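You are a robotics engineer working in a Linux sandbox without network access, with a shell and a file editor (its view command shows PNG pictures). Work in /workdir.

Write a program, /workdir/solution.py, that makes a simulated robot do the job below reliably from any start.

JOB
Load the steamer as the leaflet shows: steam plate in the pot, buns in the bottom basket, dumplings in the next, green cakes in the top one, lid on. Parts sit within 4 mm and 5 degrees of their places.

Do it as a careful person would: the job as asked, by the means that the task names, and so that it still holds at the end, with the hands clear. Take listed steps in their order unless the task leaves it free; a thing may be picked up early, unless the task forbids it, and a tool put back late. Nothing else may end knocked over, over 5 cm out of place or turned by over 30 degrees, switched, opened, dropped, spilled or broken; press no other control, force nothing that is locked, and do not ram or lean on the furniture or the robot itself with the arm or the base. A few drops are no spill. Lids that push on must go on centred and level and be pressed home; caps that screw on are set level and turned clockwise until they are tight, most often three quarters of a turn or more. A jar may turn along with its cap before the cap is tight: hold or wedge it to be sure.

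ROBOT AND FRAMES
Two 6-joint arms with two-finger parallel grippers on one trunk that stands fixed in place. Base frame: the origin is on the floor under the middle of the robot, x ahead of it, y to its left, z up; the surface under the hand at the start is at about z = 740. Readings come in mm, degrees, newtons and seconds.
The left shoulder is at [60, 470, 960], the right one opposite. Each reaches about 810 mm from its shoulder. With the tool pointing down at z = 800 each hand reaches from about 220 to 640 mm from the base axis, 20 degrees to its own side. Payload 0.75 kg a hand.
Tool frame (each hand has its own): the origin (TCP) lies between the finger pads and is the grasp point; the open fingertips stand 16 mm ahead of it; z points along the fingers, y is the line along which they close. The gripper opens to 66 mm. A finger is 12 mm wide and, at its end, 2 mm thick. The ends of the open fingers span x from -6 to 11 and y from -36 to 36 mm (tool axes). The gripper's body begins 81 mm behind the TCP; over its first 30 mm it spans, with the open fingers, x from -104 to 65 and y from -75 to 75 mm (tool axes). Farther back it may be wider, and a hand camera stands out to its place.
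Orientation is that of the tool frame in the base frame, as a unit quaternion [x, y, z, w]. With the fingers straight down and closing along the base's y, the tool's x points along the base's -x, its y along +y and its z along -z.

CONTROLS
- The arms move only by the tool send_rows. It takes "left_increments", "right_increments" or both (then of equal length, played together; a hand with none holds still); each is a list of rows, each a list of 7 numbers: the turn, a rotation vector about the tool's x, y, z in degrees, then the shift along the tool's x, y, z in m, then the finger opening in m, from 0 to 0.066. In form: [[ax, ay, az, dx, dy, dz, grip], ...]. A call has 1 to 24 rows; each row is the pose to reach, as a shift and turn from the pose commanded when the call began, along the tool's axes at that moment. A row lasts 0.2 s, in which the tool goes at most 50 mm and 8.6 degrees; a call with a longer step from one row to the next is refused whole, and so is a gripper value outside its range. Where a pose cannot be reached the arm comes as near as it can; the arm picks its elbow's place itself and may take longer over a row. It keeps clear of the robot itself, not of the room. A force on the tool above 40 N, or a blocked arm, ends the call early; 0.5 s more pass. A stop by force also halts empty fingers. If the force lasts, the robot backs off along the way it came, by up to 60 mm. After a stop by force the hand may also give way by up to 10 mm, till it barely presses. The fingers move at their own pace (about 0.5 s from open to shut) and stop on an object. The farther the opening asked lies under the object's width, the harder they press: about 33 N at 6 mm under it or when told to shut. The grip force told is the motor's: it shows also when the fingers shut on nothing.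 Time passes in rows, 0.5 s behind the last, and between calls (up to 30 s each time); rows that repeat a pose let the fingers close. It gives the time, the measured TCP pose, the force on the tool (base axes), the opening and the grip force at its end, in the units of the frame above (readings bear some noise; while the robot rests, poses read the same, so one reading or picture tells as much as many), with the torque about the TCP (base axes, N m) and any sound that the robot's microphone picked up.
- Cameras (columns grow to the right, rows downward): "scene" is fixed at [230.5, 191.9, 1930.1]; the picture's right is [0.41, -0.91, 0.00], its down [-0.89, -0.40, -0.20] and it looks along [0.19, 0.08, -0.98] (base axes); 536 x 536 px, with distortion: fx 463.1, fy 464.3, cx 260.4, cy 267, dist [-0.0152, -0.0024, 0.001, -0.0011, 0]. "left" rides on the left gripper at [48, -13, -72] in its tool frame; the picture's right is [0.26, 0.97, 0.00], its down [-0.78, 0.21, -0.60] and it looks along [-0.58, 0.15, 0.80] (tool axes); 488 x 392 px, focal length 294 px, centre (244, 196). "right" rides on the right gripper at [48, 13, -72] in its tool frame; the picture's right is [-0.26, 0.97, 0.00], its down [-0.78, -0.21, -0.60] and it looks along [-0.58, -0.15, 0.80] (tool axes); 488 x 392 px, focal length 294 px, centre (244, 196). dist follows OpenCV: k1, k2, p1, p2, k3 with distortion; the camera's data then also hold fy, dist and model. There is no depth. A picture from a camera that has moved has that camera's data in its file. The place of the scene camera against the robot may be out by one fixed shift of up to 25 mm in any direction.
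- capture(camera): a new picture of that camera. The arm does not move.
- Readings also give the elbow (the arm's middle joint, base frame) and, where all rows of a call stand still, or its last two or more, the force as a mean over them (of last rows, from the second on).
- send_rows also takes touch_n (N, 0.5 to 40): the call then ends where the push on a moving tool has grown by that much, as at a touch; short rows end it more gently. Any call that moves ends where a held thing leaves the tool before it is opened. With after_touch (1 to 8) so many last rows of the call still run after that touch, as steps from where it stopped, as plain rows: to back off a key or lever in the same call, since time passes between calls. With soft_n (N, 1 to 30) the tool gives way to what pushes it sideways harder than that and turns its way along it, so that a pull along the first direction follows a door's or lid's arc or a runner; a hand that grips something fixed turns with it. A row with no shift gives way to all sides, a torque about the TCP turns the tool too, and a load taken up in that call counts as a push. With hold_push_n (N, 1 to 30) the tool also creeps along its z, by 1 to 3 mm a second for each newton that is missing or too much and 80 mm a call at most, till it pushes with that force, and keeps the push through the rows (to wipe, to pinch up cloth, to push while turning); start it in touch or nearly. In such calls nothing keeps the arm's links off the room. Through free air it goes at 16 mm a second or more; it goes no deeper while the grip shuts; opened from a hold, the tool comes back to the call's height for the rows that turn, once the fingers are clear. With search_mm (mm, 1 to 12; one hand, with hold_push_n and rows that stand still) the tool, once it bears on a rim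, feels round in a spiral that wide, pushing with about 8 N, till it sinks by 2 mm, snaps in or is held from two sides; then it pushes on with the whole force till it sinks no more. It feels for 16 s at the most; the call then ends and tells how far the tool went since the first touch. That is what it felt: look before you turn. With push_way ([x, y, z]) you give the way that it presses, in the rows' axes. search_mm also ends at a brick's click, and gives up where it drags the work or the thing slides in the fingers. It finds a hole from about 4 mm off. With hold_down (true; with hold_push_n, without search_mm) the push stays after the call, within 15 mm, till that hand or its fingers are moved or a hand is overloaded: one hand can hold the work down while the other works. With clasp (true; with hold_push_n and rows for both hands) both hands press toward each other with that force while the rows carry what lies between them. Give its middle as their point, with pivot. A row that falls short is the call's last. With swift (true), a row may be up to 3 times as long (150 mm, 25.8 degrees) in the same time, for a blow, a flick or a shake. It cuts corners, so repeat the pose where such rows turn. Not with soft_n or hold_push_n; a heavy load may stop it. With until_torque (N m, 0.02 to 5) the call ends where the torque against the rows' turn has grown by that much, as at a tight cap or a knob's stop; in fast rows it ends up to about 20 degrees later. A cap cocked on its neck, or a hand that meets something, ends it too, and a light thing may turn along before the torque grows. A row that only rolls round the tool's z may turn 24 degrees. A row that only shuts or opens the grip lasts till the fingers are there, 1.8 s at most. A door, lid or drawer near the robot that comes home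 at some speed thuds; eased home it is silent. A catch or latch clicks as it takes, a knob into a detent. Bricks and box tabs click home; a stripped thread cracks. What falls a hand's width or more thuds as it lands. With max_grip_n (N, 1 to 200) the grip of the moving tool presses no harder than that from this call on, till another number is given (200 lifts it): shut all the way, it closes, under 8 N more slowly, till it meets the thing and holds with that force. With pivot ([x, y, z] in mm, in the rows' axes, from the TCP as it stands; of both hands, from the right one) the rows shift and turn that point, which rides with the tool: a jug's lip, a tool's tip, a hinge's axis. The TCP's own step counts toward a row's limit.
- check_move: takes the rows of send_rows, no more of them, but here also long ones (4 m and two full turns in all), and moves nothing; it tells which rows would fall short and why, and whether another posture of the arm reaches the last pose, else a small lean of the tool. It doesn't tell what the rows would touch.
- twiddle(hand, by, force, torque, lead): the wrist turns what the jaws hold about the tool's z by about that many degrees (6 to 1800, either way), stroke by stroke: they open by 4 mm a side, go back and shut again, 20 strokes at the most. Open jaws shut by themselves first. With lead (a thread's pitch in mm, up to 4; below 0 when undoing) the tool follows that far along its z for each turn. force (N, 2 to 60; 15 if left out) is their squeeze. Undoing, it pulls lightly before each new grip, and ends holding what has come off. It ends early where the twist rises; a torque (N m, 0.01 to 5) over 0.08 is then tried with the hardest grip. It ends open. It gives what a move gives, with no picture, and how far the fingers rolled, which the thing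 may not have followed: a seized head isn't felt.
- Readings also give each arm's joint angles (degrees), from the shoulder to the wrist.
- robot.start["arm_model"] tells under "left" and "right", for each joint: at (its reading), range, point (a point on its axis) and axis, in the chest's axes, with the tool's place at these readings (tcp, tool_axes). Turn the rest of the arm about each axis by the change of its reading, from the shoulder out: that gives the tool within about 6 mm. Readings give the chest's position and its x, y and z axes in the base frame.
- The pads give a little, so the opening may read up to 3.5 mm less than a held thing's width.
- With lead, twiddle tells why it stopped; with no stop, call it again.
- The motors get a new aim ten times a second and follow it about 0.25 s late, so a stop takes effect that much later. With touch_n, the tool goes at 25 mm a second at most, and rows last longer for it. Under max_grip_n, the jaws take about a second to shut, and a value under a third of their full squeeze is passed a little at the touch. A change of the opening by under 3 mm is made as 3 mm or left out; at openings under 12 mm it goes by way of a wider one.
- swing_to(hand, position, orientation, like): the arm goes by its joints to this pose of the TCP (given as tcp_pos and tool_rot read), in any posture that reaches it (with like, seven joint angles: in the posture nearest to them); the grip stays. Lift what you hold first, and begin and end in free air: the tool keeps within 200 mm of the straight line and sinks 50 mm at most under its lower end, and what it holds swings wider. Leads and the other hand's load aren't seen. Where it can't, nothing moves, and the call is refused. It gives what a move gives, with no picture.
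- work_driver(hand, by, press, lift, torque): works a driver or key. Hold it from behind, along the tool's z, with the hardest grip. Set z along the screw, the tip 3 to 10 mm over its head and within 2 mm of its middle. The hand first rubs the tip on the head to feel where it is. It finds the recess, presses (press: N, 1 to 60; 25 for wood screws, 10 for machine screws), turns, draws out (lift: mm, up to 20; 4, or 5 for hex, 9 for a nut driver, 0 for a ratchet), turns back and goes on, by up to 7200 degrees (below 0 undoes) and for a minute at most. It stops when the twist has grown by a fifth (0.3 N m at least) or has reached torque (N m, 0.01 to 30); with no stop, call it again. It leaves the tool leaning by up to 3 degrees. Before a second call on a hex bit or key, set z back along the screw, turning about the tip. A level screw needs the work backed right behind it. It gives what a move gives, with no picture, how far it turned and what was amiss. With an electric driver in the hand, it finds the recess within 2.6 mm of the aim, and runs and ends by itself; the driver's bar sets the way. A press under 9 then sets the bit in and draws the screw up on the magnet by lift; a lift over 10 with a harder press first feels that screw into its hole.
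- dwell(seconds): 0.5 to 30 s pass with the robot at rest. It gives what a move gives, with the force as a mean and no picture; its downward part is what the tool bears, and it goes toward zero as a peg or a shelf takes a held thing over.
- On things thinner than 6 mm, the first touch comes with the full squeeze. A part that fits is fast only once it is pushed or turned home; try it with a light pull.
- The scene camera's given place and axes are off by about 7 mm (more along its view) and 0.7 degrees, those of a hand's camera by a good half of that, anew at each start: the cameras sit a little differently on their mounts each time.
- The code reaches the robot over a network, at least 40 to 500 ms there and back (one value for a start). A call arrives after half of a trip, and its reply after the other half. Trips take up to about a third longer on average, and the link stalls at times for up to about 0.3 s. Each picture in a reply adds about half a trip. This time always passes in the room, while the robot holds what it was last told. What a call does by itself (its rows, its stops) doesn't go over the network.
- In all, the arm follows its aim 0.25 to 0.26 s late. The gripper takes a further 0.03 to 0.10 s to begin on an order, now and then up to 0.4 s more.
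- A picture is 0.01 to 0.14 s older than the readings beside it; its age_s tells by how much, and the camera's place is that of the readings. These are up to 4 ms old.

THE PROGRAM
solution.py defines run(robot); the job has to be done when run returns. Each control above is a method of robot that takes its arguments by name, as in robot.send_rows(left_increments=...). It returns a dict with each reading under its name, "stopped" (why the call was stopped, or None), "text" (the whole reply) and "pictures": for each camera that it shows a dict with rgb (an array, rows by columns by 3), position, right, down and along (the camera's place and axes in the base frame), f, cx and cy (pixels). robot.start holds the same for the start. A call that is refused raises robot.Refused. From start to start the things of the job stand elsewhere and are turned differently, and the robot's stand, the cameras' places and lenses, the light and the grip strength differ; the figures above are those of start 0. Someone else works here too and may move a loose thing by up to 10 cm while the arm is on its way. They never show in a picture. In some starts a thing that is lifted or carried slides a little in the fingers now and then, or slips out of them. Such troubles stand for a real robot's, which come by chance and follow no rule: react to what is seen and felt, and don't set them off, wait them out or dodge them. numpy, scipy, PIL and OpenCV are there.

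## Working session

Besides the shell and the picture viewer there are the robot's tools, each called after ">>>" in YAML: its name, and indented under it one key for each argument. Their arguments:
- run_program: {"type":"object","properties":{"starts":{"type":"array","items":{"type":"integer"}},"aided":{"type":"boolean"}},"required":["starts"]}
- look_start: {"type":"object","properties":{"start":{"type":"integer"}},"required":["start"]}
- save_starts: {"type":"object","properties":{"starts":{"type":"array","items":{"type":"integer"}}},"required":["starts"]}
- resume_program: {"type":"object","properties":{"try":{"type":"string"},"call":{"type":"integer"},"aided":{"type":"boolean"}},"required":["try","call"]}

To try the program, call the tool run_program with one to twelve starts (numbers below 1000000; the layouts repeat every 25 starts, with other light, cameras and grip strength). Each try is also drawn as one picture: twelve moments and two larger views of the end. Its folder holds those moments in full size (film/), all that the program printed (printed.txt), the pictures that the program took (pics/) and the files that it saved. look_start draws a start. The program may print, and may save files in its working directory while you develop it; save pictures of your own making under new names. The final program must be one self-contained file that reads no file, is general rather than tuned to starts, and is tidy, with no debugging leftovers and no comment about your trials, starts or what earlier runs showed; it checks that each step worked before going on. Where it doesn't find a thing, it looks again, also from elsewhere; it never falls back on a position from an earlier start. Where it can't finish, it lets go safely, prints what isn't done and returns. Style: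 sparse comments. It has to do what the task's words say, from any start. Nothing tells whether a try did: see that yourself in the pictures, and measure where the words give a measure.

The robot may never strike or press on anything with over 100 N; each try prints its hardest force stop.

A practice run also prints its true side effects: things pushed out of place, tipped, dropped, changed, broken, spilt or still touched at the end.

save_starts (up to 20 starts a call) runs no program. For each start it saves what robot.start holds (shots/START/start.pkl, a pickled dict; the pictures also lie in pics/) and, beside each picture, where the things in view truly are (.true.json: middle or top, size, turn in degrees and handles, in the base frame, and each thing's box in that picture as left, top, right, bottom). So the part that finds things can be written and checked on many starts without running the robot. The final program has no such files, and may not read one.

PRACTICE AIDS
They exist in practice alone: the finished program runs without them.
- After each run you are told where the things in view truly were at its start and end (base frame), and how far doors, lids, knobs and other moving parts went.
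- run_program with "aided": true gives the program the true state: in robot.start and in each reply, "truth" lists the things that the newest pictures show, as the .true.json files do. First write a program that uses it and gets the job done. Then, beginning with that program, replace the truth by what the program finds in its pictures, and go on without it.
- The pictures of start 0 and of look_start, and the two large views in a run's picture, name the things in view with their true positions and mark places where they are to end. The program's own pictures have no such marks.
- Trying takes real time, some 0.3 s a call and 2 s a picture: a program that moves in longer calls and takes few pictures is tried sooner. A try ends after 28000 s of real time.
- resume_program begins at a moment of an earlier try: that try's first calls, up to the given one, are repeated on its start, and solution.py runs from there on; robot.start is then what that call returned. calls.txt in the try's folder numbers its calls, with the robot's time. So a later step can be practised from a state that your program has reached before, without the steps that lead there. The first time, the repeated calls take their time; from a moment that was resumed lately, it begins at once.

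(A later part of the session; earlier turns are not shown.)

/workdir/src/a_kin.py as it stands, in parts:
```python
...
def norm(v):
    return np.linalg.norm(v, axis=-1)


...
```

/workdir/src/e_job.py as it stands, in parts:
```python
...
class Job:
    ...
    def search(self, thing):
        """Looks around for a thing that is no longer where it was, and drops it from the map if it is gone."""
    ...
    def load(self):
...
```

>>> run_program:
  starts: [0,1,3,14,17,20]
  aided: true

```text
start 0: the program ran to its end; ended at 1874 s after 807 calls; force stops 0; side effects: none; picture: runs/014_start0/film.png
truly, at the start (base frame, mm): steamer pot middle [565.0, 300.0, 788.0], turned -30.0 degrees; steam plate middle [681.0, -119.0, 751.0], turned 92.0 degrees; bamboo steamer basket middle [581.0, 515.0, 766.0], turned -94.0 degrees; frozen white bun middle [319.0, 315.0, 764.0], turned -166.0 degrees; frozen white bun middle [412.0, 321.0, 764.0], turned -53.0 degrees; frozen white bun middle [334.0, 242.0, 764.0], turned -16.0 degrees; frozen white bun middle [412.0, 242.0, 764.0], turned 21.0 degrees; bamboo steamer basket middle [479.0, 775.0, 766.0], turned -164.0 degrees; frozen yellow dumpling middle [501.0, -67.0, 756.0], turned -134.0 degrees; frozen yellow dumpling middle [432.0, 113.0, 764.0], turned -155.0 degrees; frozen yellow dumpling middle [346.0, 110.0, 764.0], turned 79.0 degrees; frozen yellow dumpling middle [378.0, -213.0, 756.0], turned -37.0 degrees; frozen yellow dumpling middle [393.0, 8.0, 764.0], turned -125.0 degrees; bamboo steamer basket middle [375.0, 495.0, 766.0], turned -40.0 degrees; frozen green rice cake middle [283.0, 108.0, 755.0], turned -98.0 degrees; frozen green rice cake middle [303.0, -42.0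, 758.0], turned -26.0 degrees
truly, at the end (base frame, mm): steamer pot middle [565.0, 300.0, 788.0], turned -30.0 degrees; bamboo steamer basket middle [565.0, 300.0, 856.0], turned 152.0 degrees; bamboo steamer basket middle [565.0, 299.0, 946.0], turned 151.0 degrees; bamboo steamer basket middle [564.0, 300.0, 901.0], turned -30.0 degrees; bamboo steamer lid middle [563.0, 298.0, 988.0], turned -64.0 degrees
trying again: the dumpling had been moved
the steamer is loaded
calls 808 real 2376 cpu 140

start 1: the program ran to its end; ended at 2241 s after 1136 calls; force stops 0; side effects: none; picture: runs/014_start1/film.png
truly, at the start (base frame, mm): steamer pot middle [515.0, 200.0, 788.0], turned -30.0 degrees; steam plate middle [567.0, -215.0, 751.0], turned 94.0 degrees; bamboo steamer basket middle [553.0, 427.0, 766.0], turned -89.0 degrees; frozen white bun middle [233.0, 223.0, 761.0], turned -155.0 degrees; frozen white bun middle [362.0, 221.0, 764.0], turned -53.0 degrees; frozen white bun middle [261.0, 121.0, 764.0], turned 85.0 degrees; frozen white bun middle [362.0, 142.0, 764.0], turned 21.0 degrees; bamboo steamer basket middle [412.0, 643.0, 766.0], turned -86.0 degrees; frozen yellow dumpling middle [456.0, -273.0, 756.0], turned 10.0 degrees; frozen yellow dumpling middle [362.0, 71.0, 764.0], turned -53.0 degrees; frozen yellow dumpling middle [230.0, 49.0, 756.0], turned 113.0 degrees; frozen yellow dumpling middle [287.0, 1.0, 764.0], turned -175.0 degrees; frozen yellow dumpling middle [299.0, -136.0, 764.0], turned 118.0 degrees; bamboo steamer basket middle [325.0, 395.0, 766.0], turned -40.0 degrees; frozen green rice cake middle [362.0, -71.0, 758.0], turned -90.0 degrees; frozen green rice cake middle [237.0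, -134.0, 755.0], turned -13.0 degrees
truly, at the end (base frame, mm): steamer pot middle [515.0, 200.0, 788.0], turned -30.0 degrees; bamboo steamer basket middle [514.0, 201.0, 856.0], turned -29.0 degrees; bamboo steamer basket middle [514.0, 200.0, 946.0], turned 153.0 degrees; bamboo steamer basket middle [512.0, 201.0, 901.0], turned -28.0 degrees; frozen green rice cake middle [534.0, 159.0, 944.0], turned 54.0 degrees; frozen green rice cake middle [558.0, 205.0, 944.0], turned 154.0 degrees; frozen green rice cake middle [483.0, 169.0, 944.0], turned -101.0 degrees; frozen green rice cake middle [523.0, 243.0, 944.0], turned -38.0 degrees; frozen green rice cake middle [477.0, 221.0, 944.0], turned 24.0 degrees; bamboo steamer lid middle [504.0, 0.0, 763.0], turned -83.0 degrees
trying again: the bun had been moved
trying again: the lid slipped out of the fingers
trying again: no clear way for the left arm
trying again: no clear way for the left arm
trying again: no clear way for the left arm
trying again: no clear way for the left arm
trying again: no clear way for the left arm
trying again: no clear way for the left arm
trying again: the lid slipped out of the fingers
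trying again: no clear way for the left arm
stopped: the lid could not be seated
not done: lid
calls 1137 real 3142 cpu 211

start 3: the program ran to its end; ended at 2354 s after 1208 calls; force stops 0; side effects: none; picture: runs/014_start3/film.png
truly, at the start (base frame, mm): steamer pot middle [615.0, 150.0, 788.0], turned -30.0 degrees; steam plate middle [608.0, -253.0, 751.0], turned 174.0 degrees; bamboo steamer basket middle [656.0, 379.0, 766.0], turned 174.0 degrees; frozen white bun middle [366.0, 165.0, 764.0], turned -89.0 degrees; frozen white bun middle [444.0, 166.0, 764.0], turned -52.0 degrees; frozen white bun middle [367.0, 86.0, 764.0], turned -15.0 degrees; frozen white bun middle [445.0, 87.0, 764.0], turned 22.0 degrees; bamboo steamer basket middle [467.0, 607.0, 766.0], turned 2.0 degrees; frozen yellow dumpling middle [369.0, 15.0, 764.0], turned -89.0 degrees; frozen yellow dumpling middle [447.0, 16.0, 764.0], turned -52.0 degrees; frozen yellow dumpling middle [382.0, -42.0, 764.0], turned -75.0 degrees; frozen yellow dumpling middle [447.0, -87.0, 764.0], turned -4.0 degrees; frozen yellow dumpling middle [363.0, -284.0, 764.0], turned 4.0 degrees; bamboo steamer basket middle [425.0, 345.0, 766.0], turned -40.0 degrees; frozen green rice cake middle [427.0, -392.0, 750.0], turned 50.0 degrees; frozen green rice cake middle [464.0, -247.0, 758.0], turned 27.0 degrees
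truly, at the end (base frame, mm): steamer pot middle [615.0, 151.0, 788.0], turned -30.0 degrees; bamboo steamer basket middle [613.0, 153.0, 856.0], turned 150.0 degrees; bamboo steamer basket middle [614.0, 154.0, 946.0], turned 150.0 degrees; bamboo steamer basket middle [613.0, 154.0, 901.0], turned 154.0 degrees; frozen green rice cake middle [427.0, -392.0, 750.0], turned 50.0 degrees; frozen green rice cake middle [464.0, -247.0, 758.0], turned 27.0 degrees; frozen green rice cake middle [560.0, -387.0, 750.0], turned 6.0 degrees; bamboo steamer lid middle [602.0, -61.0, 763.0], turned -88.0 degrees
trying again: the basket cannot be put down as it is held
trying again: the basket cannot be put down as it is held
trying again: the basket cannot be put down as it is held
trying again: the basket cannot be put down as it is held
stopped: the basket could not be seated
not done: top basket, cakes, lid
calls 1209 real 3198 cpu 212

start 14: the program ran to its end; ended at 1905 s after 945 calls; force stops 0; side effects: none; picture: runs/014_start14/film.png
truly, at the start (base frame, mm): steamer pot middle [515.0, 200.0, 788.0], turned -30.0 degrees; steam plate middle [729.0, -216.0, 751.0], turned 70.0 degrees; bamboo steamer basket middle [524.0, 422.0, 766.0], turned -93.0 degrees; frozen white bun middle [358.0, 15.0, 764.0], turned 82.0 degrees; frozen white bun middle [362.0, 221.0, 764.0], turned -53.0 degrees; frozen white bun middle [284.0, 142.0, 764.0], turned -16.0 degrees; frozen white bun middle [362.0, 142.0, 764.0], turned 21.0 degrees; bamboo steamer basket middle [450.0, 636.0, 766.0], turned -8.0 degrees; frozen yellow dumpling middle [230.0, -8.0, 760.0], turned -105.0 degrees; frozen yellow dumpling middle [394.0, -127.0, 764.0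], turned 72.0 degrees; frozen yellow dumpling middle [467.0, -357.0, 756.0], turned 91.0 degrees; frozen yellow dumpling middle [560.0, -203.0, 756.0], turned -150.0 degrees; frozen yellow dumpling middle [276.0, 52.0, 764.0], turned 83.0 degrees; bamboo steamer basket middle [325.0, 395.0, 766.0], turned -40.0 degrees; frozen green rice cake middle [527.0, -290.0, 750.0], turned -54.0 degrees; frozen green rice cake middle [284.0, -142.0, 758.0], turned -53.0 degrees
truly, at the end (base frame, mm): steamer pot middle [515.0, 200.0, 788.0], turned -30.0 degrees; bamboo steamer basket middle [514.0, 200.0, 856.0], turned 155.0 degrees; bamboo steamer basket middle [513.0, 200.0, 946.0], turned -26.0 degrees; bamboo steamer basket middle [513.0, 202.0, 901.0], turned -28.0 degrees; bamboo steamer lid middle [513.0, 200.0, 988.0], turned -76.0 degrees
trying again: no clear way for the left arm
trying again: no clear way for the left arm
trying again: no clear way for the left arm
the steamer is loaded
calls 946 real 2695 cpu 177

start 17: the program ran to its end; ended at 1615 s after 718 calls; force stops 0; side effects: none; picture: runs/014_start17/film.png
truly, at the start (base frame, mm): steamer pot middle [565.0, 100.0, 788.0], turned -29.0 degrees; steam plate middle [624.0, -277.0, 751.0], turned -96.0 degrees; bamboo steamer basket middle [589.0, 316.0, 766.0], turned -98.0 degrees; frozen white bun middle [334.0, 121.0, 764.0], turned -90.0 degrees; frozen white bun middle [412.0, 121.0, 764.0], turned -53.0 degrees; frozen white bun middle [334.0, 42.0, 764.0], turned -16.0 degrees; frozen white bun middle [412.0, 42.0, 764.0], turned 21.0 degrees; bamboo steamer basket middle [556.0, 558.0, 766.0], turned -22.0 degrees; frozen yellow dumpling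 middle [305.0, -34.0, 764.0], turned -124.0 degrees; frozen yellow dumpling middle [412.0, -29.0, 764.0], turned -53.0 degrees; frozen yellow dumpling middle [334.0, -100.0, 764.0], turned -16.0 degrees; frozen yellow dumpling middle [442.0, -101.0, 764.0], turned -91.0 degrees; bamboo steamer basket middle [375.0, 295.0, 766.0], turned -40.0 degrees; frozen green rice cake middle [391.0, -209.0, 758.0], turned -180.0 degrees; frozen green rice cake middle [301.0, -351.0, 758.0], turned 102.0 degrees; frozen green rice cake middle [326.0, -202.0, 758.0], turned -168.0 degrees
truly, at the end (base frame, mm): steamer pot middle [567.0, 104.0, 788.0], turned -33.0 degrees; bamboo steamer basket middle [565.0, 105.0, 856.0], turned -34.0 degrees; frozen white bun middle [576.0, 66.0, 860.0], turned 6.0 degrees; frozen white bun middle [608.0, 115.0, 860.0], turned -129.0 degrees; frozen white bun middle [555.0, 143.0, 860.0], turned -43.0 degrees; bamboo steamer basket middle [556.0, 558.0, 766.0], turned -22.0 degrees; frozen yellow dumpling middle [471.0, 408.0, 756.0], turned 2.0 degrees; frozen yellow dumpling middle [412.0, -29.0, 764.0], turned -53.0 degrees; frozen yellow dumpling middle [482.0, -10.0, 756.0], turned -71.0 degrees; frozen yellow dumpling middle [479.0, -402.0, 756.0], turned -70.0 degrees; frozen yellow dumpling middle [442.0, -101.0, 764.0], turned -91.0 degrees; bamboo steamer basket middle [567.0, 106.0, 901.0], turned -28.0 degrees; frozen green rice cake middle [391.0, -209.0, 758.0], turned -180.0 degrees; frozen green rice cake middle [301.0, -351.0, 758.0], turned 102.0 degrees; frozen green rice cake middle [326.0, -202.0, 758.0], turned -168.0 degrees; frozen green rice cake middle [624.0, -420.0, 750.0], turned 156.0 degrees
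trying again: the bun is out of reach
trying again: the bun is out of reach
trying again: the bun is out of reach
trying again: the bun is out of reach
trying again: the bun had been moved
trying again: the bun had been moved
stopped: the basket could not be seated
not done: middle basket, dumplings, top basket, cakes, lid
calls 719 real 2327 cpu 196

start 20: the program ran to its end; ended at 708 s after 307 calls; force stops 0; side effects: none; picture: runs/014_start20/film.png
truly, at the start (base frame, mm): steamer pot middle [515.0, 150.0, 788.0], turned -30.0 degrees; steam plate middle [574.0, -311.0, 751.0], turned 150.0 degrees; bamboo steamer basket middle [570.0, 392.0, 766.0], turned -78.0 degrees; frozen white bun middle [284.0, 171.0, 764.0], turned -90.0 degrees; frozen white bun middle [362.0, 171.0, 764.0], turned -53.0 degrees; frozen white bun middle [249.0, 100.0, 764.0], turned -7.0 degrees; frozen white bun middle [362.0, 92.0, 764.0], turned 21.0 degrees; bamboo steamer basket middle [463.0, 636.0, 766.0], turned 114.0 degrees; frozen yellow dumpling middle [284.0, 21.0, 764.0], turned -90.0 degrees; frozen yellow dumpling middle [362.0, 21.0, 764.0], turned -53.0 degrees; frozen yellow dumpling middle [438.0, -325.0, 756.0], turned 90.0 degrees; frozen yellow dumpling middle [362.0, -50.0, 764.0], turned 21.0 degrees; frozen yellow dumpling middle [236.0, -40.0, 761.0], turned 157.0 degrees; bamboo steamer basket middle [334.0, 351.0, 766.0], turned -39.0 degrees; frozen green rice cake middle [417.0, -239.0, 753.0], turned -93.0 degrees; frozen green rice cake middle [436.0, -430.0, 750.0], turned -175.0 degrees
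truly, at the end (base frame, mm): steamer pot middle [582.0, 121.0, 788.0], turned -32.0 degrees; steam plate middle [522.0, 152.0, 848.0], turned -151.0 degrees; bamboo steamer basket middle [570.0, 392.0, 766.0], turned -78.0 degrees; frozen white bun middle [284.0, 171.0, 764.0], turned -90.0 degrees; frozen white bun middle [362.0, 171.0, 764.0], turned -53.0 degrees; frozen white bun middle [249.0, 100.0, 764.0], turned -7.0 degrees; frozen white bun middle [362.0, 92.0, 764.0], turned 21.0 degrees; bamboo steamer basket middle [463.0, 636.0, 766.0], turned 114.0 degrees; frozen yellow dumpling middle [284.0, 21.0, 764.0], turned -90.0 degrees; frozen yellow dumpling middle [362.0, 21.0, 764.0], turned -53.0 degrees; frozen yellow dumpling middle [438.0, -325.0, 756.0], turned 90.0 degrees; frozen yellow dumpling middle [432.0, 4.0, 756.0], turned 36.0 degrees; frozen yellow dumpling middle [236.0, -40.0, 761.0], turned 157.0 degrees; bamboo steamer basket middle [334.0, 351.0, 766.0], turned -39.0 degrees; frozen green rice cake middle [417.0, -239.0, 753.0], turned -93.0 degrees; frozen green rice cake middle [436.0, -430.0, 750.0], turned -175.0 degrees
trying again: a plate is gone from its place
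stopped: the plate could not be seated
not done: steam plate, bottom basket, buns, middle basket, dumplings, top basket, cakes, lid
calls 308 real 934 cpu 79
```

```bash
cd /workdir && python3 ev.py runs/014_*; python3 moves.py runs/014_*; cat > tmp/potmove.py <<'E'
import sys,pickle,numpy as np
for run in sys.argv[1:]:
    log=pickle.load(open(run+'/log.pkl','rb')); last=None; out=[]
    for i,(n,k,e) in enumerate(log):
        for t in e.get('truth') or []:
            if 'pot' in t['name']:
                c=(t['centre'][0],t['centre'][1],t['yaw'])
                if last and c!=last[0]: out.append('%d..%d %s'%(last[1],i,c))
                last=(c,i)
    print(run[5:],out)
E
python3 tmp/potmove.py runs/014_*; N(){ grep -v '   follow\|   route' runs/$1/notes.txt; }; N 014_start20 | awk '$1>=120 && $1<=200' | cut -c1-150
```

```text
014_start0 | plate 0,-1 t0 | b0 0,0 t0 y2 | b1 -1,0 t0 y0 | b2 0,-1 t0 y1 | lid MISSING
      bun: 0.7 1.5 0.7 2.0 | dumpling: 1.4 1.2 0.6 1.1 2.1 | cake: 1.6 0.8 0.5 0.1
014_start1 | plate 0,-1 t0 | b0 -1,1 t0 y1 | b1 -3,1 t0 y2 | b2 -1,0 t0 y3 | lid MISSING
      bun: 2.8 1.5 2.4 0.9 | dumpling: 3.2 3.3 2.3 2.8 0.2 | cake: 2.3 0.5
014_start14 | plate 1,-1 t0 | b0 -1,0 t0 y5 | b1 -2,2 t0 y2 | b2 -2,0 t0 y4 | lid MISSING
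      bun: 2.4 2.0 1.4 0.9 | dumpling: 2.0 0.5 2.3 1.3 2.0 | cake: 2.3 1.5
014_start17 | plate 2,0 t0 | b0 -2,1 t0 y-1 | b1 0,2 t0 y5 | b2 1,3 t3 y3 | lid MISSING
      bun: 2.7 3.3 4.4 2.6 | bun: 3.3/t8
014_start20 | plate -60,31 t0 | b0 MISSING | b1 MISSING | b2 MISSING | lid MISSING
      
014_start3 | plate 1,0 t0 | b0 -2,2 t0 y0 | b1 -2,3 t0 y4 | b2 -1,3 t0 y0 | lid MISSING
      bun: 4.8 0.7 5.1 1.6 | dumpling: 2.8 1.3 1.4 1.8 3.3 | dumpling: 1.5/t2
014_start0 101 cake [ 470 -245  750] t0; 457 dumpling [ 471 -197  756] t0
014_start1 
014_start14 
014_start17 395 bun [380  92 764] t0
014_start20 119 pot [582 121 788] t0
014_start3 
014_start0 []
014_start1 []
014_start14 []
014_start17 ['275..276 (566.0, 102.0, -31.0)', '282..283 (567.0, 102.0, -31.0)', '283..284 (567.0, 104.0, -33.0)']
014_start20 ['118..119 (582.0, 121.0, -32.0)']
014_start3 ['402..403 (615.0, 151.0, -30.0)']
121   refit plate [ 341.3 -109.3  759.1] [-0.7 -1.3  0.1] tilt 0.23 match 0.87 115
121   refit dumpling [230.6 -49.2 759.3] [-0.2 -0.1  0.1] tilt 23.24 match 0.70 42
121   refit cake [ 339.8 -226.5  759.7] [-0.9 -0.7  0.1] tilt 1.63 match 0.88 88
121   refit cake [ 402.8 -254.6  754.3] [-1.1 -1.3  0.4] tilt 13.65 match 0.88 88
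121   refit cake [ 251.1 -183.4  760.3] [-1.1 -0.3  0.1] tilt 1.80 match 0.92 66
121   plan left plate grasp 5 yaw 300.00 cost 7.82 11.67
123   refit plate [ 341.4 -108.8  759. ] [ 0.   0.5 -0.1] tilt 0.32 match 0.87 158
123   refit plate [ 341.3 -109.   759. ] [-0.  -0.1  0.1] tilt 0.17 match 0.86 273
127 grasped plate 17.00 [ 0.6 -0.1  0.8]
128   load [-0.2  1.  -0.2] axis [-0.3 -0.8  0.1] match 0.74 72 17.00
130   load [ 0.1  0.8 -0.2] axis [-0.3 -1.   0.1] match 0.73 72 17.00
130   put 5.98
132   load [-0.5  0.6 -0.3] axis [-0.1 -0.9  0. ] match 0.73 72 17.00
134   load [-0.3  0.8 -0.2] axis [-0.6 -1.6  0.2] match 0.75 72 17.00
140   down [ 5.4 -3.8 22.5] 2.33
151   pot [ 4.3 -1.2  0.9] 0.41 925
151   refit plate [520.  135.4 828.6] [6.5 2.5 3.3] tilt 0.68 match 0.28 391
151 SEARCH plate [513.5 132.9 814.3]
157 found [553.2 340.2 828.3] 0.18 0.97 44
163 examined [564.1 350.5 813.5] 15.40 0.36 363
167 STOCK plate 1 left
```

```bash
cd /workdir && N(){ grep -v '   follow\|   route' runs/$1/notes.txt; }; N 014_start20 | awk '$1>=70 && $1<=121' | grep -v 'thing\|refit cake\|refit dump'| cut -c1-130; python3 - <<'E'
import pickle
log=pickle.load(open('runs/014_start20/log.pkl','rb'))
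for i in range(114,122):
    n,k,e=log[i]; print(i,n,e.get('time'),e.get('left_tcp_pos'),e.get('right_tcp_pos'),[t['centre'] for t in e.get('truth') or [] if 'pot' in t['name']])
E
N 014_start0 | grep -B6 -A6 SEARCH | cut -c1-130
```

```text
78   pot [0.2 0.4 0.4] 0.83 947
78   refit pot [513.5 132.7 788.8] [0.2 0.4 0.5] tilt 0.19 match 0.83 946
78 pot [513.5 132.9 740.3] -31.00
78   plan left plate grasp 0 yaw 0.00 cost inf inf
78   relay plate 0.00 0.00 27.05 right [ 342. -108.  748.] ['dumpling']
78   relay dumpling 0.00 0.00 7.26 right [426. -12. 740.] []
78 TRANSFER right dumpling [354.8 -63.7 747. ] [426. -12. 740.] 0.00
78   plan right dumpling grasp 4 yaw 50.00 cost 0.96 1.25
82   plan right dumpling grasp 4 yaw 50.00 cost 1.04 1.34
88 grasped dumpling 35.00 [ 0.1 -0.4 -0.2]
89   load [ 0.1 -0.2 -1.2] axis [ 1.1 -0.2 -0.2] match 0.56 48 35.00
91   load [ 0.4 -0.1 -1.2] axis [ 0.8 -0.1 -0.2] match 0.58 48 35.00
91   put 0.40
93   load [-0.8 -0.3 -1.4] axis [ 1.4  0.  -0.3] match 0.58 48 35.00
95   load [-0.3 -0.5  0.2] axis [-0.  -0.1  0. ] match 0.51 49 35.00
96   down [-0.6  0.5 -2.2] 1.39
98 TRANSFER right plate [ 558.1 -330.1  738.7] [ 342. -108.  748.] 0.00
98   plan right plate grasp 2 yaw 10.00 cost 4.62 4.98
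100   refit plate [ 558.3 -330.1  748.9] [ 0.   0.  -0.8] tilt 0.69 match 0.85 124
100   plan right plate grasp 2 yaw 10.00 cost 4.82 5.17
102   refit plate [ 557.8 -330.7  749. ] [-0.5 -0.6  0.1] tilt 0.39 match 0.83 164
102   refit plate [ 557.9 -330.5  749.3] [0.1 0.1 0.2] tilt 0.50 match 0.84 285
106 grasped plate 17.00 [0.  0.4 1.3]
107   load [-0.  -0.3  0.1] axis [0.2 0.4 0. ] match 0.75 102 17.00
109   load [ 0.  -0.4 -0.1] axis [0.3 0.2 0. ] match 0.76 102 17.00
109   put 0.61
111   load [-0.5 -0.2 -0.1] axis [0.4 0.2 0. ] match 0.81 101 17.00
113   load [-0.4 -0.1 -0.2] axis [0.3 0.2 0. ] match 0.83 102 17.00
114   down [-0.8 -0.9  0.3] 0.24
116   plan left plate grasp 5 yaw 300.00 cost 7.76 11.61
116 TRANSFER left plate [ 342. -108.  748.] [513.5 132.9 814.3] 0.00
116   plan left plate grasp 5 yaw 300.00 cost 7.76 11.61
121   refit plate [ 341.3 -109.3  759.1] [-0.7 -1.3  0.1] tilt 0.23 match 0.87 115
121   plan left plate grasp 5 yaw 300.00 cost 7.82 11.67
114 send_rows 281.2 [277.8, 575.6, 1060.8] [351.1, -92.8, 770.9] [[515.0, 150.0, 788.0]]
115 send_rows 284.3 [277.7, 575.6, 1060.8] [351.1, -92.7, 821.4] [[515.0, 150.0, 788.0]]
116 send_rows 288.1 [277.7, 575.6, 1060.8] [423.7, -400.9, 990.3] [[515.0, 150.0, 788.0]]
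117 send_rows 291.3 [277.7, 575.6, 1060.9] [312.9, -549.4, 1061.5] [[515.0, 150.0, 788.0]]
118 send_rows 295.3 [481.1, 214.6, 981.8] [312.7, -549.2, 1061.3] [[515.0, 150.0, 788.0]]
119 send_rows 299.0 [367.8, -29.7, 879.0] [312.6, -549.0, 1061.2] [[582.0, 121.0, 788.0]]
120 capture None None None [[582.0, 121.0, 788.0]]
121 send_rows 303.6 [346.2, -85.4, 812.8] [312.4, -548.7, 1061.0] [[582.0, 121.0, 788.0]]
455   lies dumpling [-0.3  0.5  0.6] 1.09 1
455   plan left dumpling grasp 0 yaw 0.00 cost inf inf
455   relay dumpling 0.00 0.00 22.27 right [378. -12. 748.] []
455 TRANSFER right dumpling [ 375.5 -208.7  739.3] [378. -12. 748.] 0.00
455   plan right dumpling grasp 2 yaw 30.00 cost 0.64 0.80
458   refit dumpling [ 375.4 -208.7  754.6] [0. 0. 0.] tilt 0.49 match 0.00 68
458 SEARCH dumpling [ 375.5 -208.7  739.3]
462 found [ 469.  -192.8  754.5] 0.50 0.79 123
468 examined [ 468.6 -193.3  754.2] 0.63 0.66 204
468 failed: the dumpling had been moved
473   refit basket [558.3 305.8 902.5] [ 0.1  0.  -0.1] tilt 0.12 match 0.88 390
473   refit dumpling [602.9 310.9 903.8] [ 0.2  0.2 -0.2] tilt 0.28 match 0.76 133
473   refit dumpling [578.4 263.7 903.9] [ 0.3  0.1 -0.3] tilt 0.85 match 0.81 116
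```

```bash
cd /workdir && for s in 0 1 14 3 17; do echo == $s; grep -h 'SEATED\|down .*\|TRANSFER left \(bas\|lid\|pla\)\|failed' runs/014_start$s/notes.txt | awk '/TRANSFER left (bas|lid|pla)/{p=1; next} /down/{if(p) d=$0; p=0; next} /SEATED/{print $0, "|", d; next} {print}' | sed 's/  */ /g' | cut -c1-140; done
```

```text
== 0
149 SEATED plate [ 0.7 -1. -0.6] pot [ 0.7 -1. ] 0.25 0.00 | 138 down [ 0.3 -0.4 -0.6] 0.14
177 SEATED basket [0. 0.4 0.4] pot [0. 0.4] 0.13 0.64 | 167 down [0.7 0. 2. ] 0.48
324 SEATED basket [-1. 0.1 0.6] pot [-1. 0.1] 0.20 1.28 | 314 down [-0.1 0.1 1. ] 0.13
468 failed: the dumpling had been moved
572 SEATED basket [-1. 0.1 0.2] pot [-1. 0.1] 0.27 2.89 | 562 down [-0.9 0.1 -0.1] 0.09
602 SEATED basket [-0.1 -0.5 0.2] pot [-0.1 -0.5] 0.05 1.92 | 592 down [-0.1 -0.4 0.3] 0.04
807 SEATED lid [-1.7 -1. -0.5] pot [-1.7 -1. ] 0.30 0.00 | 796 down [ 0.8 -0.9 -3.7] 0.22
== 1
168 SEATED plate [-0.5 -0.9 -0.7] pot [-0.5 -0.9] 0.11 0.00 | 157 down [ 0.1 -0.5 0.9] 0.14
201 SEATED basket [-1.1 0.5 -0.2] pot [-1.1 0.5] 0.33 2.87 | 191 down [0.7 0.3 4.2] 0.52
232 SEATED basket [0.1 1.6 0.2] pot [0.1 1.6] 0.15 3.76 | 222 down [ 1. 1. -0.8] 0.14
263 SEATED basket [-1. 1.2 0.3] pot [-1. 1.2] 0.14 2.63 | 253 down [-0.2 0.8 0.2] 0.25
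278 failed: the bun had been moved
407 SEATED basket [-0.2 0.7 -0.1] pot [-0.6 1.1] 0.16 0.40 | 397 down [-0.1 0. 1. ] 0.37
625 SEATED basket [ 1.2 -0.3 -0. ] pot [-0.6 0.3] 0.40 0.96 | 615 down [ 0.2 -0.2 -2.3] 0.33
910 failed: the lid slipped out of the fingers
935 failed: no clear way for the left arm
962 failed: no clear way for the left arm
989 failed: no clear way for the left arm
1016 failed: no clear way for the left arm
1043 failed: no clear way for the left arm
1070 failed: no clear way for the left arm
1096 failed: the lid slipped out of the fingers
1121 failed: no clear way for the left arm
== 14
154 SEATED plate [ 1.5 -0.8 -0.1] pot [ 1.5 -0.8] 0.37 0.00 | 142 down [ 1.1 -0.6 0.6] 0.17
183 SEATED basket [-0.1 1.1 0.3] pot [-0.1 1.1] 0.21 4.27 | 173 down [-0.4 0.6 2.3] 0.16
210 SEATED basket [ 0.4 -0.1 0.2] pot [ 0.4 -0.1] 0.29 1.23 | 200 down [ 1.2 -0.7 -0.8] 0.22
334 SEATED basket [ 0.9 0.6 -0.1] pot [0.9 0.6] 0.36 2.39 | 324 down [ 0.3 -0.4 4.7] 0.50
530 SEATED basket [-0.2 1.8 0.1] pot [0.2 1.9] 0.18 4.84 | 519 down [-0.3 0.8 2.1] 0.51
559 SEATED basket [-0.9 0.9 0.1] pot [-0.5 0.9] 0.23 0.94 | 549 down [-0.3 0.1 1.9] 0.24
812 failed: no clear way for the left arm
839 failed: no clear way for the left arm
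866 failed: no clear way for the left arm
913 SEATED lid [-2.4 1.7 -0.4] pot [-2.5 1.8] 0.57 0.00 | 903 down [ 0.1 0.1 -0.6] 0.14
945 SEATED lid [-1.7 0.4 -0.6] pot [-1.8 0.5] 0.58 0.00 | 935 down [ 0.5 -1.5 -0.1] 0.20
== 3
171 SEATED plate [ 1.1 -0.5 -0. ] pot [ 1.1 -0.5] 0.49 0.00 | 160 down [ 0.4 -0.4 -0.5] 0.33
200 SEATED basket [0.1 1.5 0.1] pot [0.1 1.5] 0.43 0.09 | 190 down [-0.1 -0.5 -0.7] 0.17
575 SEATED basket [-0.9 2.1 -0. ] pot [-2.5 2.5] 0.47 4.09 | 564 down [-1.7 -1.4 0.9] 0.18
607 SEATED basket [0.1 1.1 0. ] pot [-1.4 1.5] 0.44 5.11 | 596 down [-0.7 -0.9 1.1] 0.21
639 SEATED basket [-1.9 1.5 -0. ] pot [-3.5 1.8] 0.43 1.42 | 628 down [-2.2 0.1 -2. ] 0.21
671 SEATED basket [1.1 0.2 0.1] pot [-0.5 0.5] 0.49 7.72 | 660 down [ 2. -1.4 2.5] 0.30
703 SEATED basket [-0.4 1.6 0.1] pot [-2. 1.9] 0.42 4.72 | 692 down [-0.4 0. -0.5] 0.18
735 SEATED basket [-1.7 3.4 0.1] pot [-3.2 3.8] 0.48 0.37 | 724 down [-0.6 -1.4 4.3] 0.11
764 SEATED basket [0.3 0.8 0.2] pot [-1.2 1.2] 0.44 3.85 | 753 down [ 0.9 -2.1 2.9] 0.32
973 SEATED basket [0.2 1.5 0.6] pot [-2.1 4.1] 0.44 0.18 | 963 down [-0.9 -0.4 0.8] 0.10
1004 SEATED basket [-2. 2.3 0.6] pot [-4.2 4.9] 0.48 2.61 | 994 down [-0.5 -0.6 5.4] 0.15
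1063 SEATED basket [0.4 0.7 0.7] pot [-1.8 3.4] 0.44 0.97 | 1053 down [ 1.6 -1.9 5.3] 0.34
1091 SEATED basket [-0.9 0.5 0.6] pot [-3.1 3.2] 0.37 6.66 | 1081 down [-0.6 -1.3 -1. ] 0.08
1120 SEATED basket [-0.3 1.7 0.7] pot [-2.5 4.3] 0.44 2.08 | 1110 down [-0. -0.8 -0.2] 0.12
1177 SEATED basket [ 0.5 -0.2 0.5] pot [-1.7 2.5] 0.40 5.10 | 1167 down [ 0.7 -3.1 0.4] 0.39
1207 SEATED basket [0. 1.2 0.6] pot [-2.2 3.8] 0.37 0.37 | 1197 down [ 0.3 -0.7 -0.4] 0.13
== 17
176 SEATED plate [ 1.4 -0.8 0.2] pot [ 1.4 -0.8] 0.15 0.00 | 165 down [ 1.5 -1. 4.1] 0.62
204 SEATED basket [0.4 0.9 0.2] pot [0.4 0.9] 0.20 3.17 | 194 down [ 0.5 -0.5 1.6] 0.08
236 SEATED basket [-0.4 0.4 0.2] pot [-0.4 0.4] 0.31 0.34 | 226 down [-0.4 -0.3 2.3] 0.13
320 failed: the bun had been moved
407 failed: the bun had been moved
473 SEATED basket [ 1.2 -0.5 0.1] pot [2.9 4.9] 0.19 2.71 | 462 down [ 0.9 -1.1 0. ] 0.17
505 SEATED basket [0.1 0.7 0. ] pot [1.8 6.1] 0.17 3.86 | 494 down [0.2 0.2 0.3] 0.08
537 SEATED basket [ 0.1 -0.7 0.1] pot [1.7 4.7] 0.27 1.81 | 526 down [ 0.1 -1.7 1.6] 0.45
567 SEATED basket [-0. -0.2 0.1] pot [1.6 5.2] 0.14 3.26 | 556 down [ 0.1 -0.8 0.7] 0.18
598 SEATED basket [-0.2 -0. 0. ] pot [1.4 5.4] 0.15 0.55 | 587 down [ 0.5 -0.5 3.2] 0.27
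627 SEATED basket [-0.1 0. 0. ] pot [1.6 5.4] 0.18 1.70 | 616 down [ 0.1 -0.1 0.5] 0.15
659 SEATED basket [-0.7 0.5 0.2] pot [1. 5.9] 0.11 0.73 | 648 down [-0.2 0.3 2.6] 0.18
689 SEATED basket [-0.1 -0.5 0.1] pot [1.6 4.8] 0.18 2.00 | 678 down [ 0.8 -0.3 2.8] 0.07
718 SEATED basket [-0.4 -0.1 0.2] pot [1.3 5.2] 0.18 0.43 | 707 down [ 0.3 -0.3 0.7] 0.22
```

```bash
cd /workdir && cat > tmp/food.py <<'E'
import sys,re,numpy as np
def vec(s): return np.array(s.split(),float)
for run in sys.argv[1:]:
    L=[l for l in open(run+'/notes.txt').read().split('\n') if '   follow' not in l and '   route' not in l]
    print('==',run); cur=None
    for i,l in enumerate(L):
        m=re.match(r'(\d+) TRANSFER left (bun|dumpling|cake) \[(.*?)\] \[(.*?)\]',l)
        if m:
            cur=dict(call=m[1],kind=m[2],frm=vec(m[3]),to=vec(m[4]),loads=[]) if vec(m[4])[2]>800 else None; continue
        if 'TRANSFER' in l or 'failed' in l: cur=None
        if not cur: continue
        w=l.split()
        if w[1]=='plan' and 'down' not in cur: cur['g']=int(w[5])*6-12
        if w[1]=='load': cur['loads'].append(vec(re.search(r'\[(.*?)\]',l)[1]))
        if w[1]=='put': cur['put']=float(w[2])
        if w[1]=='base': cur['base']=vec(re.search(r'\[(.*?)\]',l)[1])
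        if w[1]=='down': cur['down']=vec(re.search(r'\[(.*?)\]',l)[1])
        if w[1]=='refit' and w[2]==cur['kind'] and 'down' in cur:
            a=re.findall(r'\[(.*?)\]',l)
            if np.linalg.norm((vec(a[0])-cur['to'])[:2])<14:
                d=vec(a[0])-cur['to']; f=lambda v:' '.join('%4.1f'%x for x in v)
                print(cur['call'],cur['kind'][:3],'R' if cur['frm'][2]>800 else ' ','lean%3d'%cur['g'],'put%3.0f'%cur['put'],'| load',f(cur['loads'][0][::2]),'>',f(cur['loads'][-1][::2]),'| base',f(cur['base'][:2]),'| down',f(cur['down']),'| err',f(d[:2])); cur=None
E
python3 tmp/food.py runs/014_start{0,1,14}
```

```text
== runs/014_start0
177 bun   lean 30 put  6 | load -0.6 -0.4 > -1.6  0.2 | base -0.0  0.3 | down -0.2 -0.7  2.5 | err  1.0  0.1
202 bun   lean 24 put  8 | load  1.3 -0.9 >  0.3 -1.0 | base  0.4 -0.1 | down  0.8 -1.1  2.4 | err  1.4 -2.4
227 bun R lean 24 put 13 | load -0.4 -0.5 > -0.1 -1.1 | base  0.5  0.1 | down -1.1  1.1  2.5 | err -0.7  0.3
249 bun   lean 18 put 11 | load  0.2 -0.9 >  1.2 -1.6 | base -0.7 -0.5 | down -0.1  0.3  2.0 | err -0.1  1.2
271 bun   lean 12 put 20 | load -3.1  2.8 >  0.6 -1.3 | base  0.1 -0.8 | down  0.1 -0.7  1.0 | err -1.0 -0.8
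324 dum   lean 24 put  3 | load  0.3  0.9 >  0.7 -0.3 | base  0.1  0.3 | down -0.9  1.5  0.6 | err -0.1  0.6
351 dum   lean -6 put 10 | load -0.1  1.1 >  1.2  2.2 | base -0.0 -0.4 | down -0.4 -0.9 -1.6 | err  0.6 -0.7
378 dum   lean -6 put 11 | load -1.1 -0.2 > -0.4 -0.9 | base  0.5  0.0 | down  2.0 -0.1  1.8 | err  1.8  0.0
403 dum   lean 36 put 10 | load -0.4  0.3 >  2.9  2.0 | base -0.1 -0.7 | down  1.5 -1.9  2.1 | err  0.7 -3.2
431 dum R lean -6 put 10 | load  0.2  0.6 >  0.2  0.3 | base -0.3 -0.0 | down -1.5  1.2  1.3 | err -0.7  0.5
473 dum R lean -6 put 16 | load -0.7  0.3 > -0.5 -0.4 | base -0.1 -0.5 | down -1.0  0.3  0.6 | err -0.5  0.0
514 dum   lean  0 put 20 | load -2.1  0.2 > -1.0 -1.0 | base  0.5  0.5 | down  0.9  0.4  0.8 | err  0.8  0.6
602 cak   lean 30 put 11 | load  0.3 -0.9 > -0.1  0.5 | base  0.3 -0.3 | down  0.3 -0.0  2.3 | err  0.6 -0.8
628 cak   lean 18 put 18 | load  0.3 -0.7 > -0.2 -1.4 | base  1.2 -0.1 | down  1.9 -0.6  3.4 | err  1.8 -0.9
653 cak   lean 24 put 25 | load -0.1 -0.2 > -0.5  1.6 | base -0.1  1.0 | down -0.1  1.0  4.5 | err  0.7 -1.1
701 cak   lean 18 put 13 | load -0.2  0.4 >  1.1 -0.5 | base  0.2 -1.1 | down  0.9 -1.1  3.2 | err  1.1 -0.9
749 cak   lean  0 put 26 | load -0.4 -0.7 >  0.9 -1.2 | base  0.2 -0.5 | down -0.2 -0.8  3.1 | err  0.1 -0.7
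== runs/014_start1
282 bun   lean 30 put  8 | load -0.4  0.5 > -2.9  1.8 | base -0.5 -0.1 | down  1.3 -0.7  2.3 | err  1.5  0.3
308 bun   lean 18 put 15 | load -3.8  2.8 > -0.5 -0.9 | base -0.3 -0.1 | down -0.2  0.1  2.5 | err  0.3  0.1
331 bun   lean 18 put  9 | load  0.7 -0.6 >  2.9 -2.0 | base  0.2 -1.2 | down  0.5 -2.0  2.7 | err -0.6 -2.9
355 bun   lean 12 put 22 | load -1.4  2.3 >  2.3 -0.9 | base -0.7 -0.2 | down  0.1 -0.7  2.3 | err -0.2  0.5
407 dum   lean 24 put  3 | load -0.9  1.5 > -1.7  1.6 | base  0.3 -0.1 | down -0.3 -0.2  0.2 | err -0.5 -0.3
432 dum   lean -6 put  9 | load  0.2  0.4 >  0.4  4.2 | base -0.3 -1.1 | down  0.0 -0.5 -0.6 | err  1.5 -0.8
457 dum   lean -6 put 17 | load -2.0  0.2 >  0.3  0.6 | base -0.2  0.9 | down -0.6  1.9  3.3 | err  0.1  1.9
485 dum   lean 36 put 21 | load -1.1 -0.7 >  1.5 -0.6 | base -0.6 -0.7 | down -0.6 -0.1 -0.1 | err -0.4 -0.1
528 dum   lean  6 put 14 | load  0.0 -0.3 >  0.4 -0.9 | base  0.4  0.2 | down  1.5  0.2  1.0 | err  2.4  0.4
569 dum   lean -6 put 32 | load -1.1  0.6 >  0.4 -0.4 | base  0.6 -0.6 | down  0.4 -1.5  0.8 | err -0.8 -2.1
625 cak   lean 30 put 10 | load -1.5  1.9 >  0.2 -0.4 | base  1.2 -0.6 | down  1.0 -1.0  3.6 | err  0.7 -0.7
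652 cak   lean 24 put 15 | load -0.0 -1.4 > -3.9  2.6 | base -0.5 -0.1 | down -0.5 -1.1  0.8 | err -2.7 -2.5
681 cak R lean 30 put 14 | load -2.4  4.1 > -2.9  3.3 | base -0.3 -0.6 | down -0.0  0.4  0.6 | err -2.7 -2.2
706 cak R lean 24 put 14 | load -1.7  1.5 > -1.5  1.7 | base -0.6  0.1 | down  0.8  1.5  1.7 | err -0.4  0.6
748 cak   lean 18 put 17 | load -1.2  1.6 >  0.8  1.0 | base  0.4 -1.2 | down  0.3 -1.3  3.1 | err  1.8 -1.5
793 cak   lean 18 put 24 | load -0.9  1.8 > -1.5  4.2 | base -0.7 -0.4 | down -1.7 -0.9  0.3 | err -0.7 -5.4
821 cak R lean -6 put 15 | load -1.9  1.9 >  1.0 -1.5 | base  0.2 -0.6 | down -0.2  0.8  3.2 | err  0.3 -0.4
867 cak   lean  0 put 19 | load  0.3 -0.2 >  0.2 -0.1 | base -0.1  0.2 | down  0.4 -0.2  3.2 | err  0.8  0.1
== runs/014_start14
210 bun   lean 30 put  6 | load  0.1 -1.1 >  1.8 -2.0 | base  0.5 -0.5 | down  1.8 -0.4  1.8 | err  1.4 -0.4
235 bun   lean 18 put 13 | load  0.0 -1.6 >  0.4 -2.0 | base -0.1  0.3 | down  0.5  0.1  2.2 | err  1.2  0.8
258 bun   lean 18 put 17 | load  0.6 -1.2 >  0.7 -1.3 | base -0.1 -0.6 | down  1.0 -0.5  3.0 | err  0.1 -0.2
283 bun   lean 12 put 19 | load  0.4 -0.6 > -0.4 -0.7 | base -0.4 -0.5 | down  0.4 -0.9  3.2 | err  0.5 -0.3
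334 dum   lean 18 put  3 | load -0.2 -0.1 >  0.5 -0.7 | base  0.6 -0.6 | down  0.5 -0.4  1.4 | err  0.6 -1.0
359 dum   lean 18 put 11 | load -3.3  5.0 > -0.6  0.9 | base  0.3 -0.1 | down  0.6 -1.0  3.4 | err -0.1  0.3
385 dum   lean 36 put 17 | load  0.2 -1.8 > -0.0 -0.4 | base  0.6 -0.8 | down  0.7 -1.2  1.9 | err  0.4  0.1
429 dum   lean 18 put  8 | load -0.7 -0.5 > -2.0 -0.6 | base -0.4 -0.2 | down  0.0 -0.5  1.9 | err  0.6  0.6
475 dum   lean -6 put 20 | load  0.5 -0.1 >  0.9 -0.4 | base  0.6 -0.2 | down  0.5 -1.8  1.8 | err  1.1 -1.5
559 cak   lean 30 put  6 | load -0.6  0.3 >  0.3  0.6 | base  0.8 -1.3 | down  1.0 -1.9  2.1 | err  1.4 -1.7
584 cak   lean 24 put 14 | load -2.2  1.5 > -0.3  0.6 | base -0.0  0.2 | down -0.3  1.2  2.7 | err -1.7  1.2
630 cak   lean 18 put 15 | load -0.7  0.4 > -2.7  2.9 | base  0.3 -0.5 | down  0.3 -1.2  1.7 | err  2.3  1.7
659 cak R lean 24 put 16 | load  2.0  1.0 >  2.4  0.5 | base  0.0  0.6 | down  1.5 -0.5  3.2 | err  2.0 -0.1
683 cak R lean-12 put 25 | load  0.3 -0.7 >  0.7 -0.6 | base  0.2  0.5 | down -0.8 -0.2  3.4 | err -0.7  0.6
726 cak   lean 18 put 12 | load -1.6  1.1 > -1.9 -0.2 | base -0.3 -0.4 | down -0.5  0.4  2.6 | err -0.3  1.6
772 cak   lean  6 put 28 | load -0.6  1.4 >  0.0 -0.0 | base  1.0 -0.5 | down  1.8 -1.2  3.1 | err  1.3 -0.5
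```

```bash
cd /workdir && cat > tmp/bask.py <<'E'
import sys,re,pickle,numpy as np
for run in sys.argv[1:]:
    log=pickle.load(open(run+'/log.pkl','rb')); L=open(run+'/notes.txt').read().split('\n'); print('==',run,[l for l in L if re.match(r'\d+ pot ',l)])
    on=False
    for l in L:
        w=l.split()
        if w[1]=='TRANSFER': on=w[2:4]==['left','basket']; ev={}
        if not on: continue
        if w[1]=='grasped': ev['g']=int(w[0])-1; width=w[3]
        if w[1]=='plan': g=int(w[5]); 
        if w[1]=='load': ev['h']=int(w[0])-1; ev.setdefault('l',[]).append(int(w[0])-1)
        if w[1]=='down': ev['d']=int(w[0])-1
        if w[1]=='SEATED':
            def T(i):
                e=log[i][2]; j=max(k for k in range(i+1) if 'left_tcp_pos' in log[k][2]); tcp=np.array(log[j][2]['left_tcp_pos'])
                b=[t for t in e.get('truth') or [] if 'basket' in t['name']]
                if not b: return None
                t=min(b,key=lambda t:np.linalg.norm((t['centre']-tcp)*[1,1,3])) if i<=ev['d']+1 else max(b,key=lambda t:t['centre'][2])
                x,y,z,w_=log[j][2]['left_tool_rot']; hd=np.degrees(np.arctan2(-2*(x*y-z*w_),1-2*(x*x+z*z)))
                return t,hd
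            pot=[t for e in log[:ev['d']] for t in e[2].get('truth') or [] if 'pot' in t['name']][-1]
            def S(i):
                r=T(i)
                if not r: return '-'
                t,hd=r; d=np.array(t['centre'])-pot['centre']
                return '%2d %2d %3d t%d y%2d'%(d[0],d[1],d[2],t['tilt'],(t['yaw']-pot['yaw']+90)%180-90)
            rel=lambda i:(T(i)[0]['yaw']-T(i)[1]) if T(i) else np.nan
            print(ev['g'],'lean%3d s%d w%s'%(g//2*6-18,g%2,width[:4]),'inhand yaw',*['%3.0f'%((rel(i)-rel(ev['g']-2)+90)%180-90) for i in ev['l'][:1]+ev['l'][-1:]],'| hover',S(ev['d']-1),'| down',S(ev['d']),'| open',S(ev['d']+1),'| end',S(int(w[0])-1),'| meas',w[-1]); on=False
E
python3 tmp/bask.py runs/014_start{0,1,14,3}; grep -h 'lies cake\|lies bun' runs/014_start14/notes.txt | tail -5;  grep -h 'lies bun' runs/014_start14/notes.txt | tail -2; grep -h '  pot ' runs/014_start{3,17}/notes.txt | awk '{printf "%s/%s ", $(NF-1), $NF}'
```

```text
== runs/014_start0 ['78 pot [559.1 305.7 741.2] -30.00']
156 lean  0 s0 w9.90 inhand yaw   2   4 | hover  2 -1  81 t3 y 2 | down  0  0  70 t1 y 2 | open  0  0  68 t0 y 2 | end  0  0  68 t0 y 2 | meas 0.64
304 lean  0 s0 w10.8 inhand yaw  -1  -0 | hover  1 -1 129 t2 y 0 | down -1 -1 115 t1 y 0 | open -1 -1 113 t0 y 0 | end -1 -1 113 t0 y 0 | meas 1.28
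549 lean  0 s0 w10.8 inhand yaw   0   6 | hover -1 -1 175 t2 y 4 | down -1 -1 159 t1 y 4 | open -1 -1 158 t0 y 4 | end -1 -1 158 t0 y 4 | meas 2.89
580 lean  0 s0 w9.90 inhand yaw  -1  -0 | hover  1 -2 174 t2 y 1 | down  0 -1 159 t1 y 1 | open  0 -1 158 t0 y 1 | end  0 -1 158 t0 y 1 | meas 1.92
== runs/014_start1 ['79 pot [515.5 206.5 741. ] -28.00']
177 lean  0 s1 w9.80 inhand yaw  -0   0 | hover -2  0  79 t3 y 0 | down -1  1  71 t2 y-1 | open -2  1  68 t0 y 0 | end -2  1  68 t0 y 0 | meas 2.87
208 lean  0 s1 w10.5 inhand yaw   1   3 | hover  2 -1  87 t2 y 7 | down  0  1  69 t1 y 7 | open  0  1  68 t0 y 7 | end  0  1  68 t0 y 7 | meas 3.76
239 lean  0 s1 w9.80 inhand yaw  -0  -0 | hover  2 -1  87 t2 y 1 | down -1  1  69 t0 y 1 | open -1  1  68 t0 y 1 | end -1  1  68 t0 y 1 | meas 2.63
388 lean  0 s0 w9.80 inhand yaw  -1   1 | hover  0  0 129 t2 y 2 | down -1  1 114 t1 y 2 | open -1  1 113 t0 y 2 | end -1  1 113 t0 y 2 | meas 0.40
602 lean  0 s1 w10.5 inhand yaw   2   3 | hover -1 -1 179 t2 y 2 | down -1  0 158 t0 y 3 | open -1  0 158 t0 y 3 | end -1  0 158 t0 y 3 | meas 0.96
== runs/014_start14 ['79 pot [512.7 203.1 739.9] -29.00']
161 lean  0 s0 w10.8 inhand yaw  -0  -0 | hover  2 -1  83 t3 y 0 | down -1  1  70 t1 y 0 | open  0  1  68 t0 y 0 | end  0  1  68 t0 y 0 | meas 4.27
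190 lean  0 s0 w10.8 inhand yaw   0  -0 | hover  2 -1  84 t2 y 5 | down  0  0  68 t0 y 5 | open  0  0  68 t0 y 5 | end  0  0  68 t0 y 5 | meas 1.23
314 lean  0 s0 w9.70 inhand yaw   0  -1 | hover  1 -1 127 t3 y 3 | down  0  0 116 t2 y 3 | open  1  0 113 t0 y 2 | end  1  0 113 t0 y 2 | meas 2.39
509 lean  0 s1 w9.70 inhand yaw  -3  -2 | hover -1  0 176 t2 y 0 | down -1  1 161 t1 y 0 | open  0  1 158 t0 y 0 | end  0  1 158 t0 y 0 | meas 4.84
537 lean  0 s0 w10.4 inhand yaw  -2  -4 | hover  0 -1 174 t2 y 5 | down -1  0 159 t1 y 4 | open -1  0 158 t0 y 4 | end -1  0 158 t0 y 4 | meas 0.94
== runs/014_start3 ['78 pot [607.8 152.8 742.5] -32.00']
179 lean  0 s1 w10.6 inhand yaw   4   4 | hover  3  0  90 t2 y 2 | down  0  2  70 t0 y 2 | open  0  2  68 t0 y 2 | end  0  2  68 t0 y 2 | meas 0.09
550 lean  0 s1 w10.1 inhand yaw   4   4 | hover  1  3 129 t3 y 4 | down -2  2 114 t0 y 4 | open -2  2 113 t0 y 4 | end -2  2 113 t0 y 4 | meas 4.09
582 lean  6 s1 w10.8 inhand yaw   1   1 | hover  0  0 133 t2 y-6 | down -1  1 116 t0 y-6 | open -1  1 113 t0 y-6 | end -1  1 113 t0 y-6 | meas 5.11
614 lean  0 s1 w9.80 inhand yaw  -1  -2 | hover -1  0 134 t2 y 1 | down -3  1 113 t0 y 1 | open -3  1 113 t0 y 1 | end -3  1 113 t0 y 1 | meas 1.42
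646 lean  6 s1 w10.8 inhand yaw  -2  -2 | hover  1  0 134 t2 y-8 | down  1  0 117 t0 y-8 | open  0  0 113 t0 y-8 | end  0  0 113 t0 y-8 | meas 7.72
678 lean  6 s1 w10.8 inhand yaw  -0   0 | hover -1  1 129 t1 y 5 | down -1  1 115 t0 y 5 | open -1  1 113 t0 y 5 | end -1  1 113 t0 y 5 | meas 4.72
710 lean  6 s1 w10.6 inhand yaw   2   3 | hover -1  2 130 t3 y-1 | down -2  3 116 t2 y 0 | open -3  3 113 t0 y 0 | end -3  3 113 t0 y 0 | meas 0.37
742 lean  0 s1 w10.8 inhand yaw   0   1 | hover  1 -1 133 t2 y 4 | down  0  0 118 t0 y 4 | open -1  0 113 t0 y 4 | end -1  0 113 t0 y 4 | meas 3.85
949 lean-12 s1 w10.6 inhand yaw   2   4 | hover -1  4 180 t3 y 0 | down -1  3 162 t1 y 0 | open -1  3 158 t0 y 0 | end -1  3 158 t0 y 0 | meas 0.18
981 lean 12 s1 w9.80 inhand yaw   2   3 | hover -3  4 177 t0 y-3 | down -3  4 164 t1 y-3 | open -3  4 158 t0 y-2 | end -3  4 158 t0 y-2 | meas 2.61
1039 lean 12 s1 w9.80 inhand yaw   0   1 | hover -1  3 180 t2 y 1 | down  0  2 164 t0 y 1 | open -1  3 158 t0 y 1 | end -1  3 158 t0 y 1 | meas 0.97
1071 lean 12 s1 w10.8 inhand yaw   0  -1 | hover -2  2 178 t2 y-7 | down -2  2 158 t0 y-7 | open -2  2 158 t0 y-7 | end -2  2 158 t0 y-7 | meas 6.66
1099 lean 12 s1 w10.8 inhand yaw   2   2 | hover -1  4 180 t2 y-2 | down -2  3 160 t1 y-2 | open -2  4 158 t0 y-2 | end -2  4 158 t0 y-2 | meas 2.08
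1153 lean 12 s1 w10.8 inhand yaw  -0  -0 | hover -2  1 177 t2 y-5 | down -1  1 161 t2 y-5 | open -1  2 158 t0 y-5 | end -1  2 158 t0 y-5 | meas 5.10
1185 lean 12 s1 w10.8 inhand yaw   2   3 | hover -1  3 178 t2 y 0 | down -1  3 158 t0 y 0 | open -1  3 158 t0 y 0 | end -1  3 158 t0 y 0 | meas 0.37
798   lies cake [ 0.7 -1.3  3.8] 1.91 0
798   lies cake [ 1.5 -0.3  3.6] 1.87 1
798   lies cake [-1.2  0.4  3.8] 1.68 1
798   lies cake [-1.   1.1  3.5] 2.01 0
798   lies cake [ 1.1 -0.4  3.4] 1.00 0
306   lies bun [-0.2 -0.5  2. ] 0.17 0
306   lies bun [ 0.9 -0.4  1.2] 0.43 0
0.72/955 0.72/851 0.64/100 0.62/40 0.64/44 0.66/40 0.53/41 0.53/42 0.60/41 0.63/41 0.00/0 0.00/0 0.00/0 0.63/12 0.00/0 0.00/0 0.77/12 0.74/996 0.77/841 0.67/92 0.72/87 0.60/21 0.48/23 0.58/32 0.43/21 0.72/36 0.43/16 0.53/21 0.45/23 0.46/21 
```

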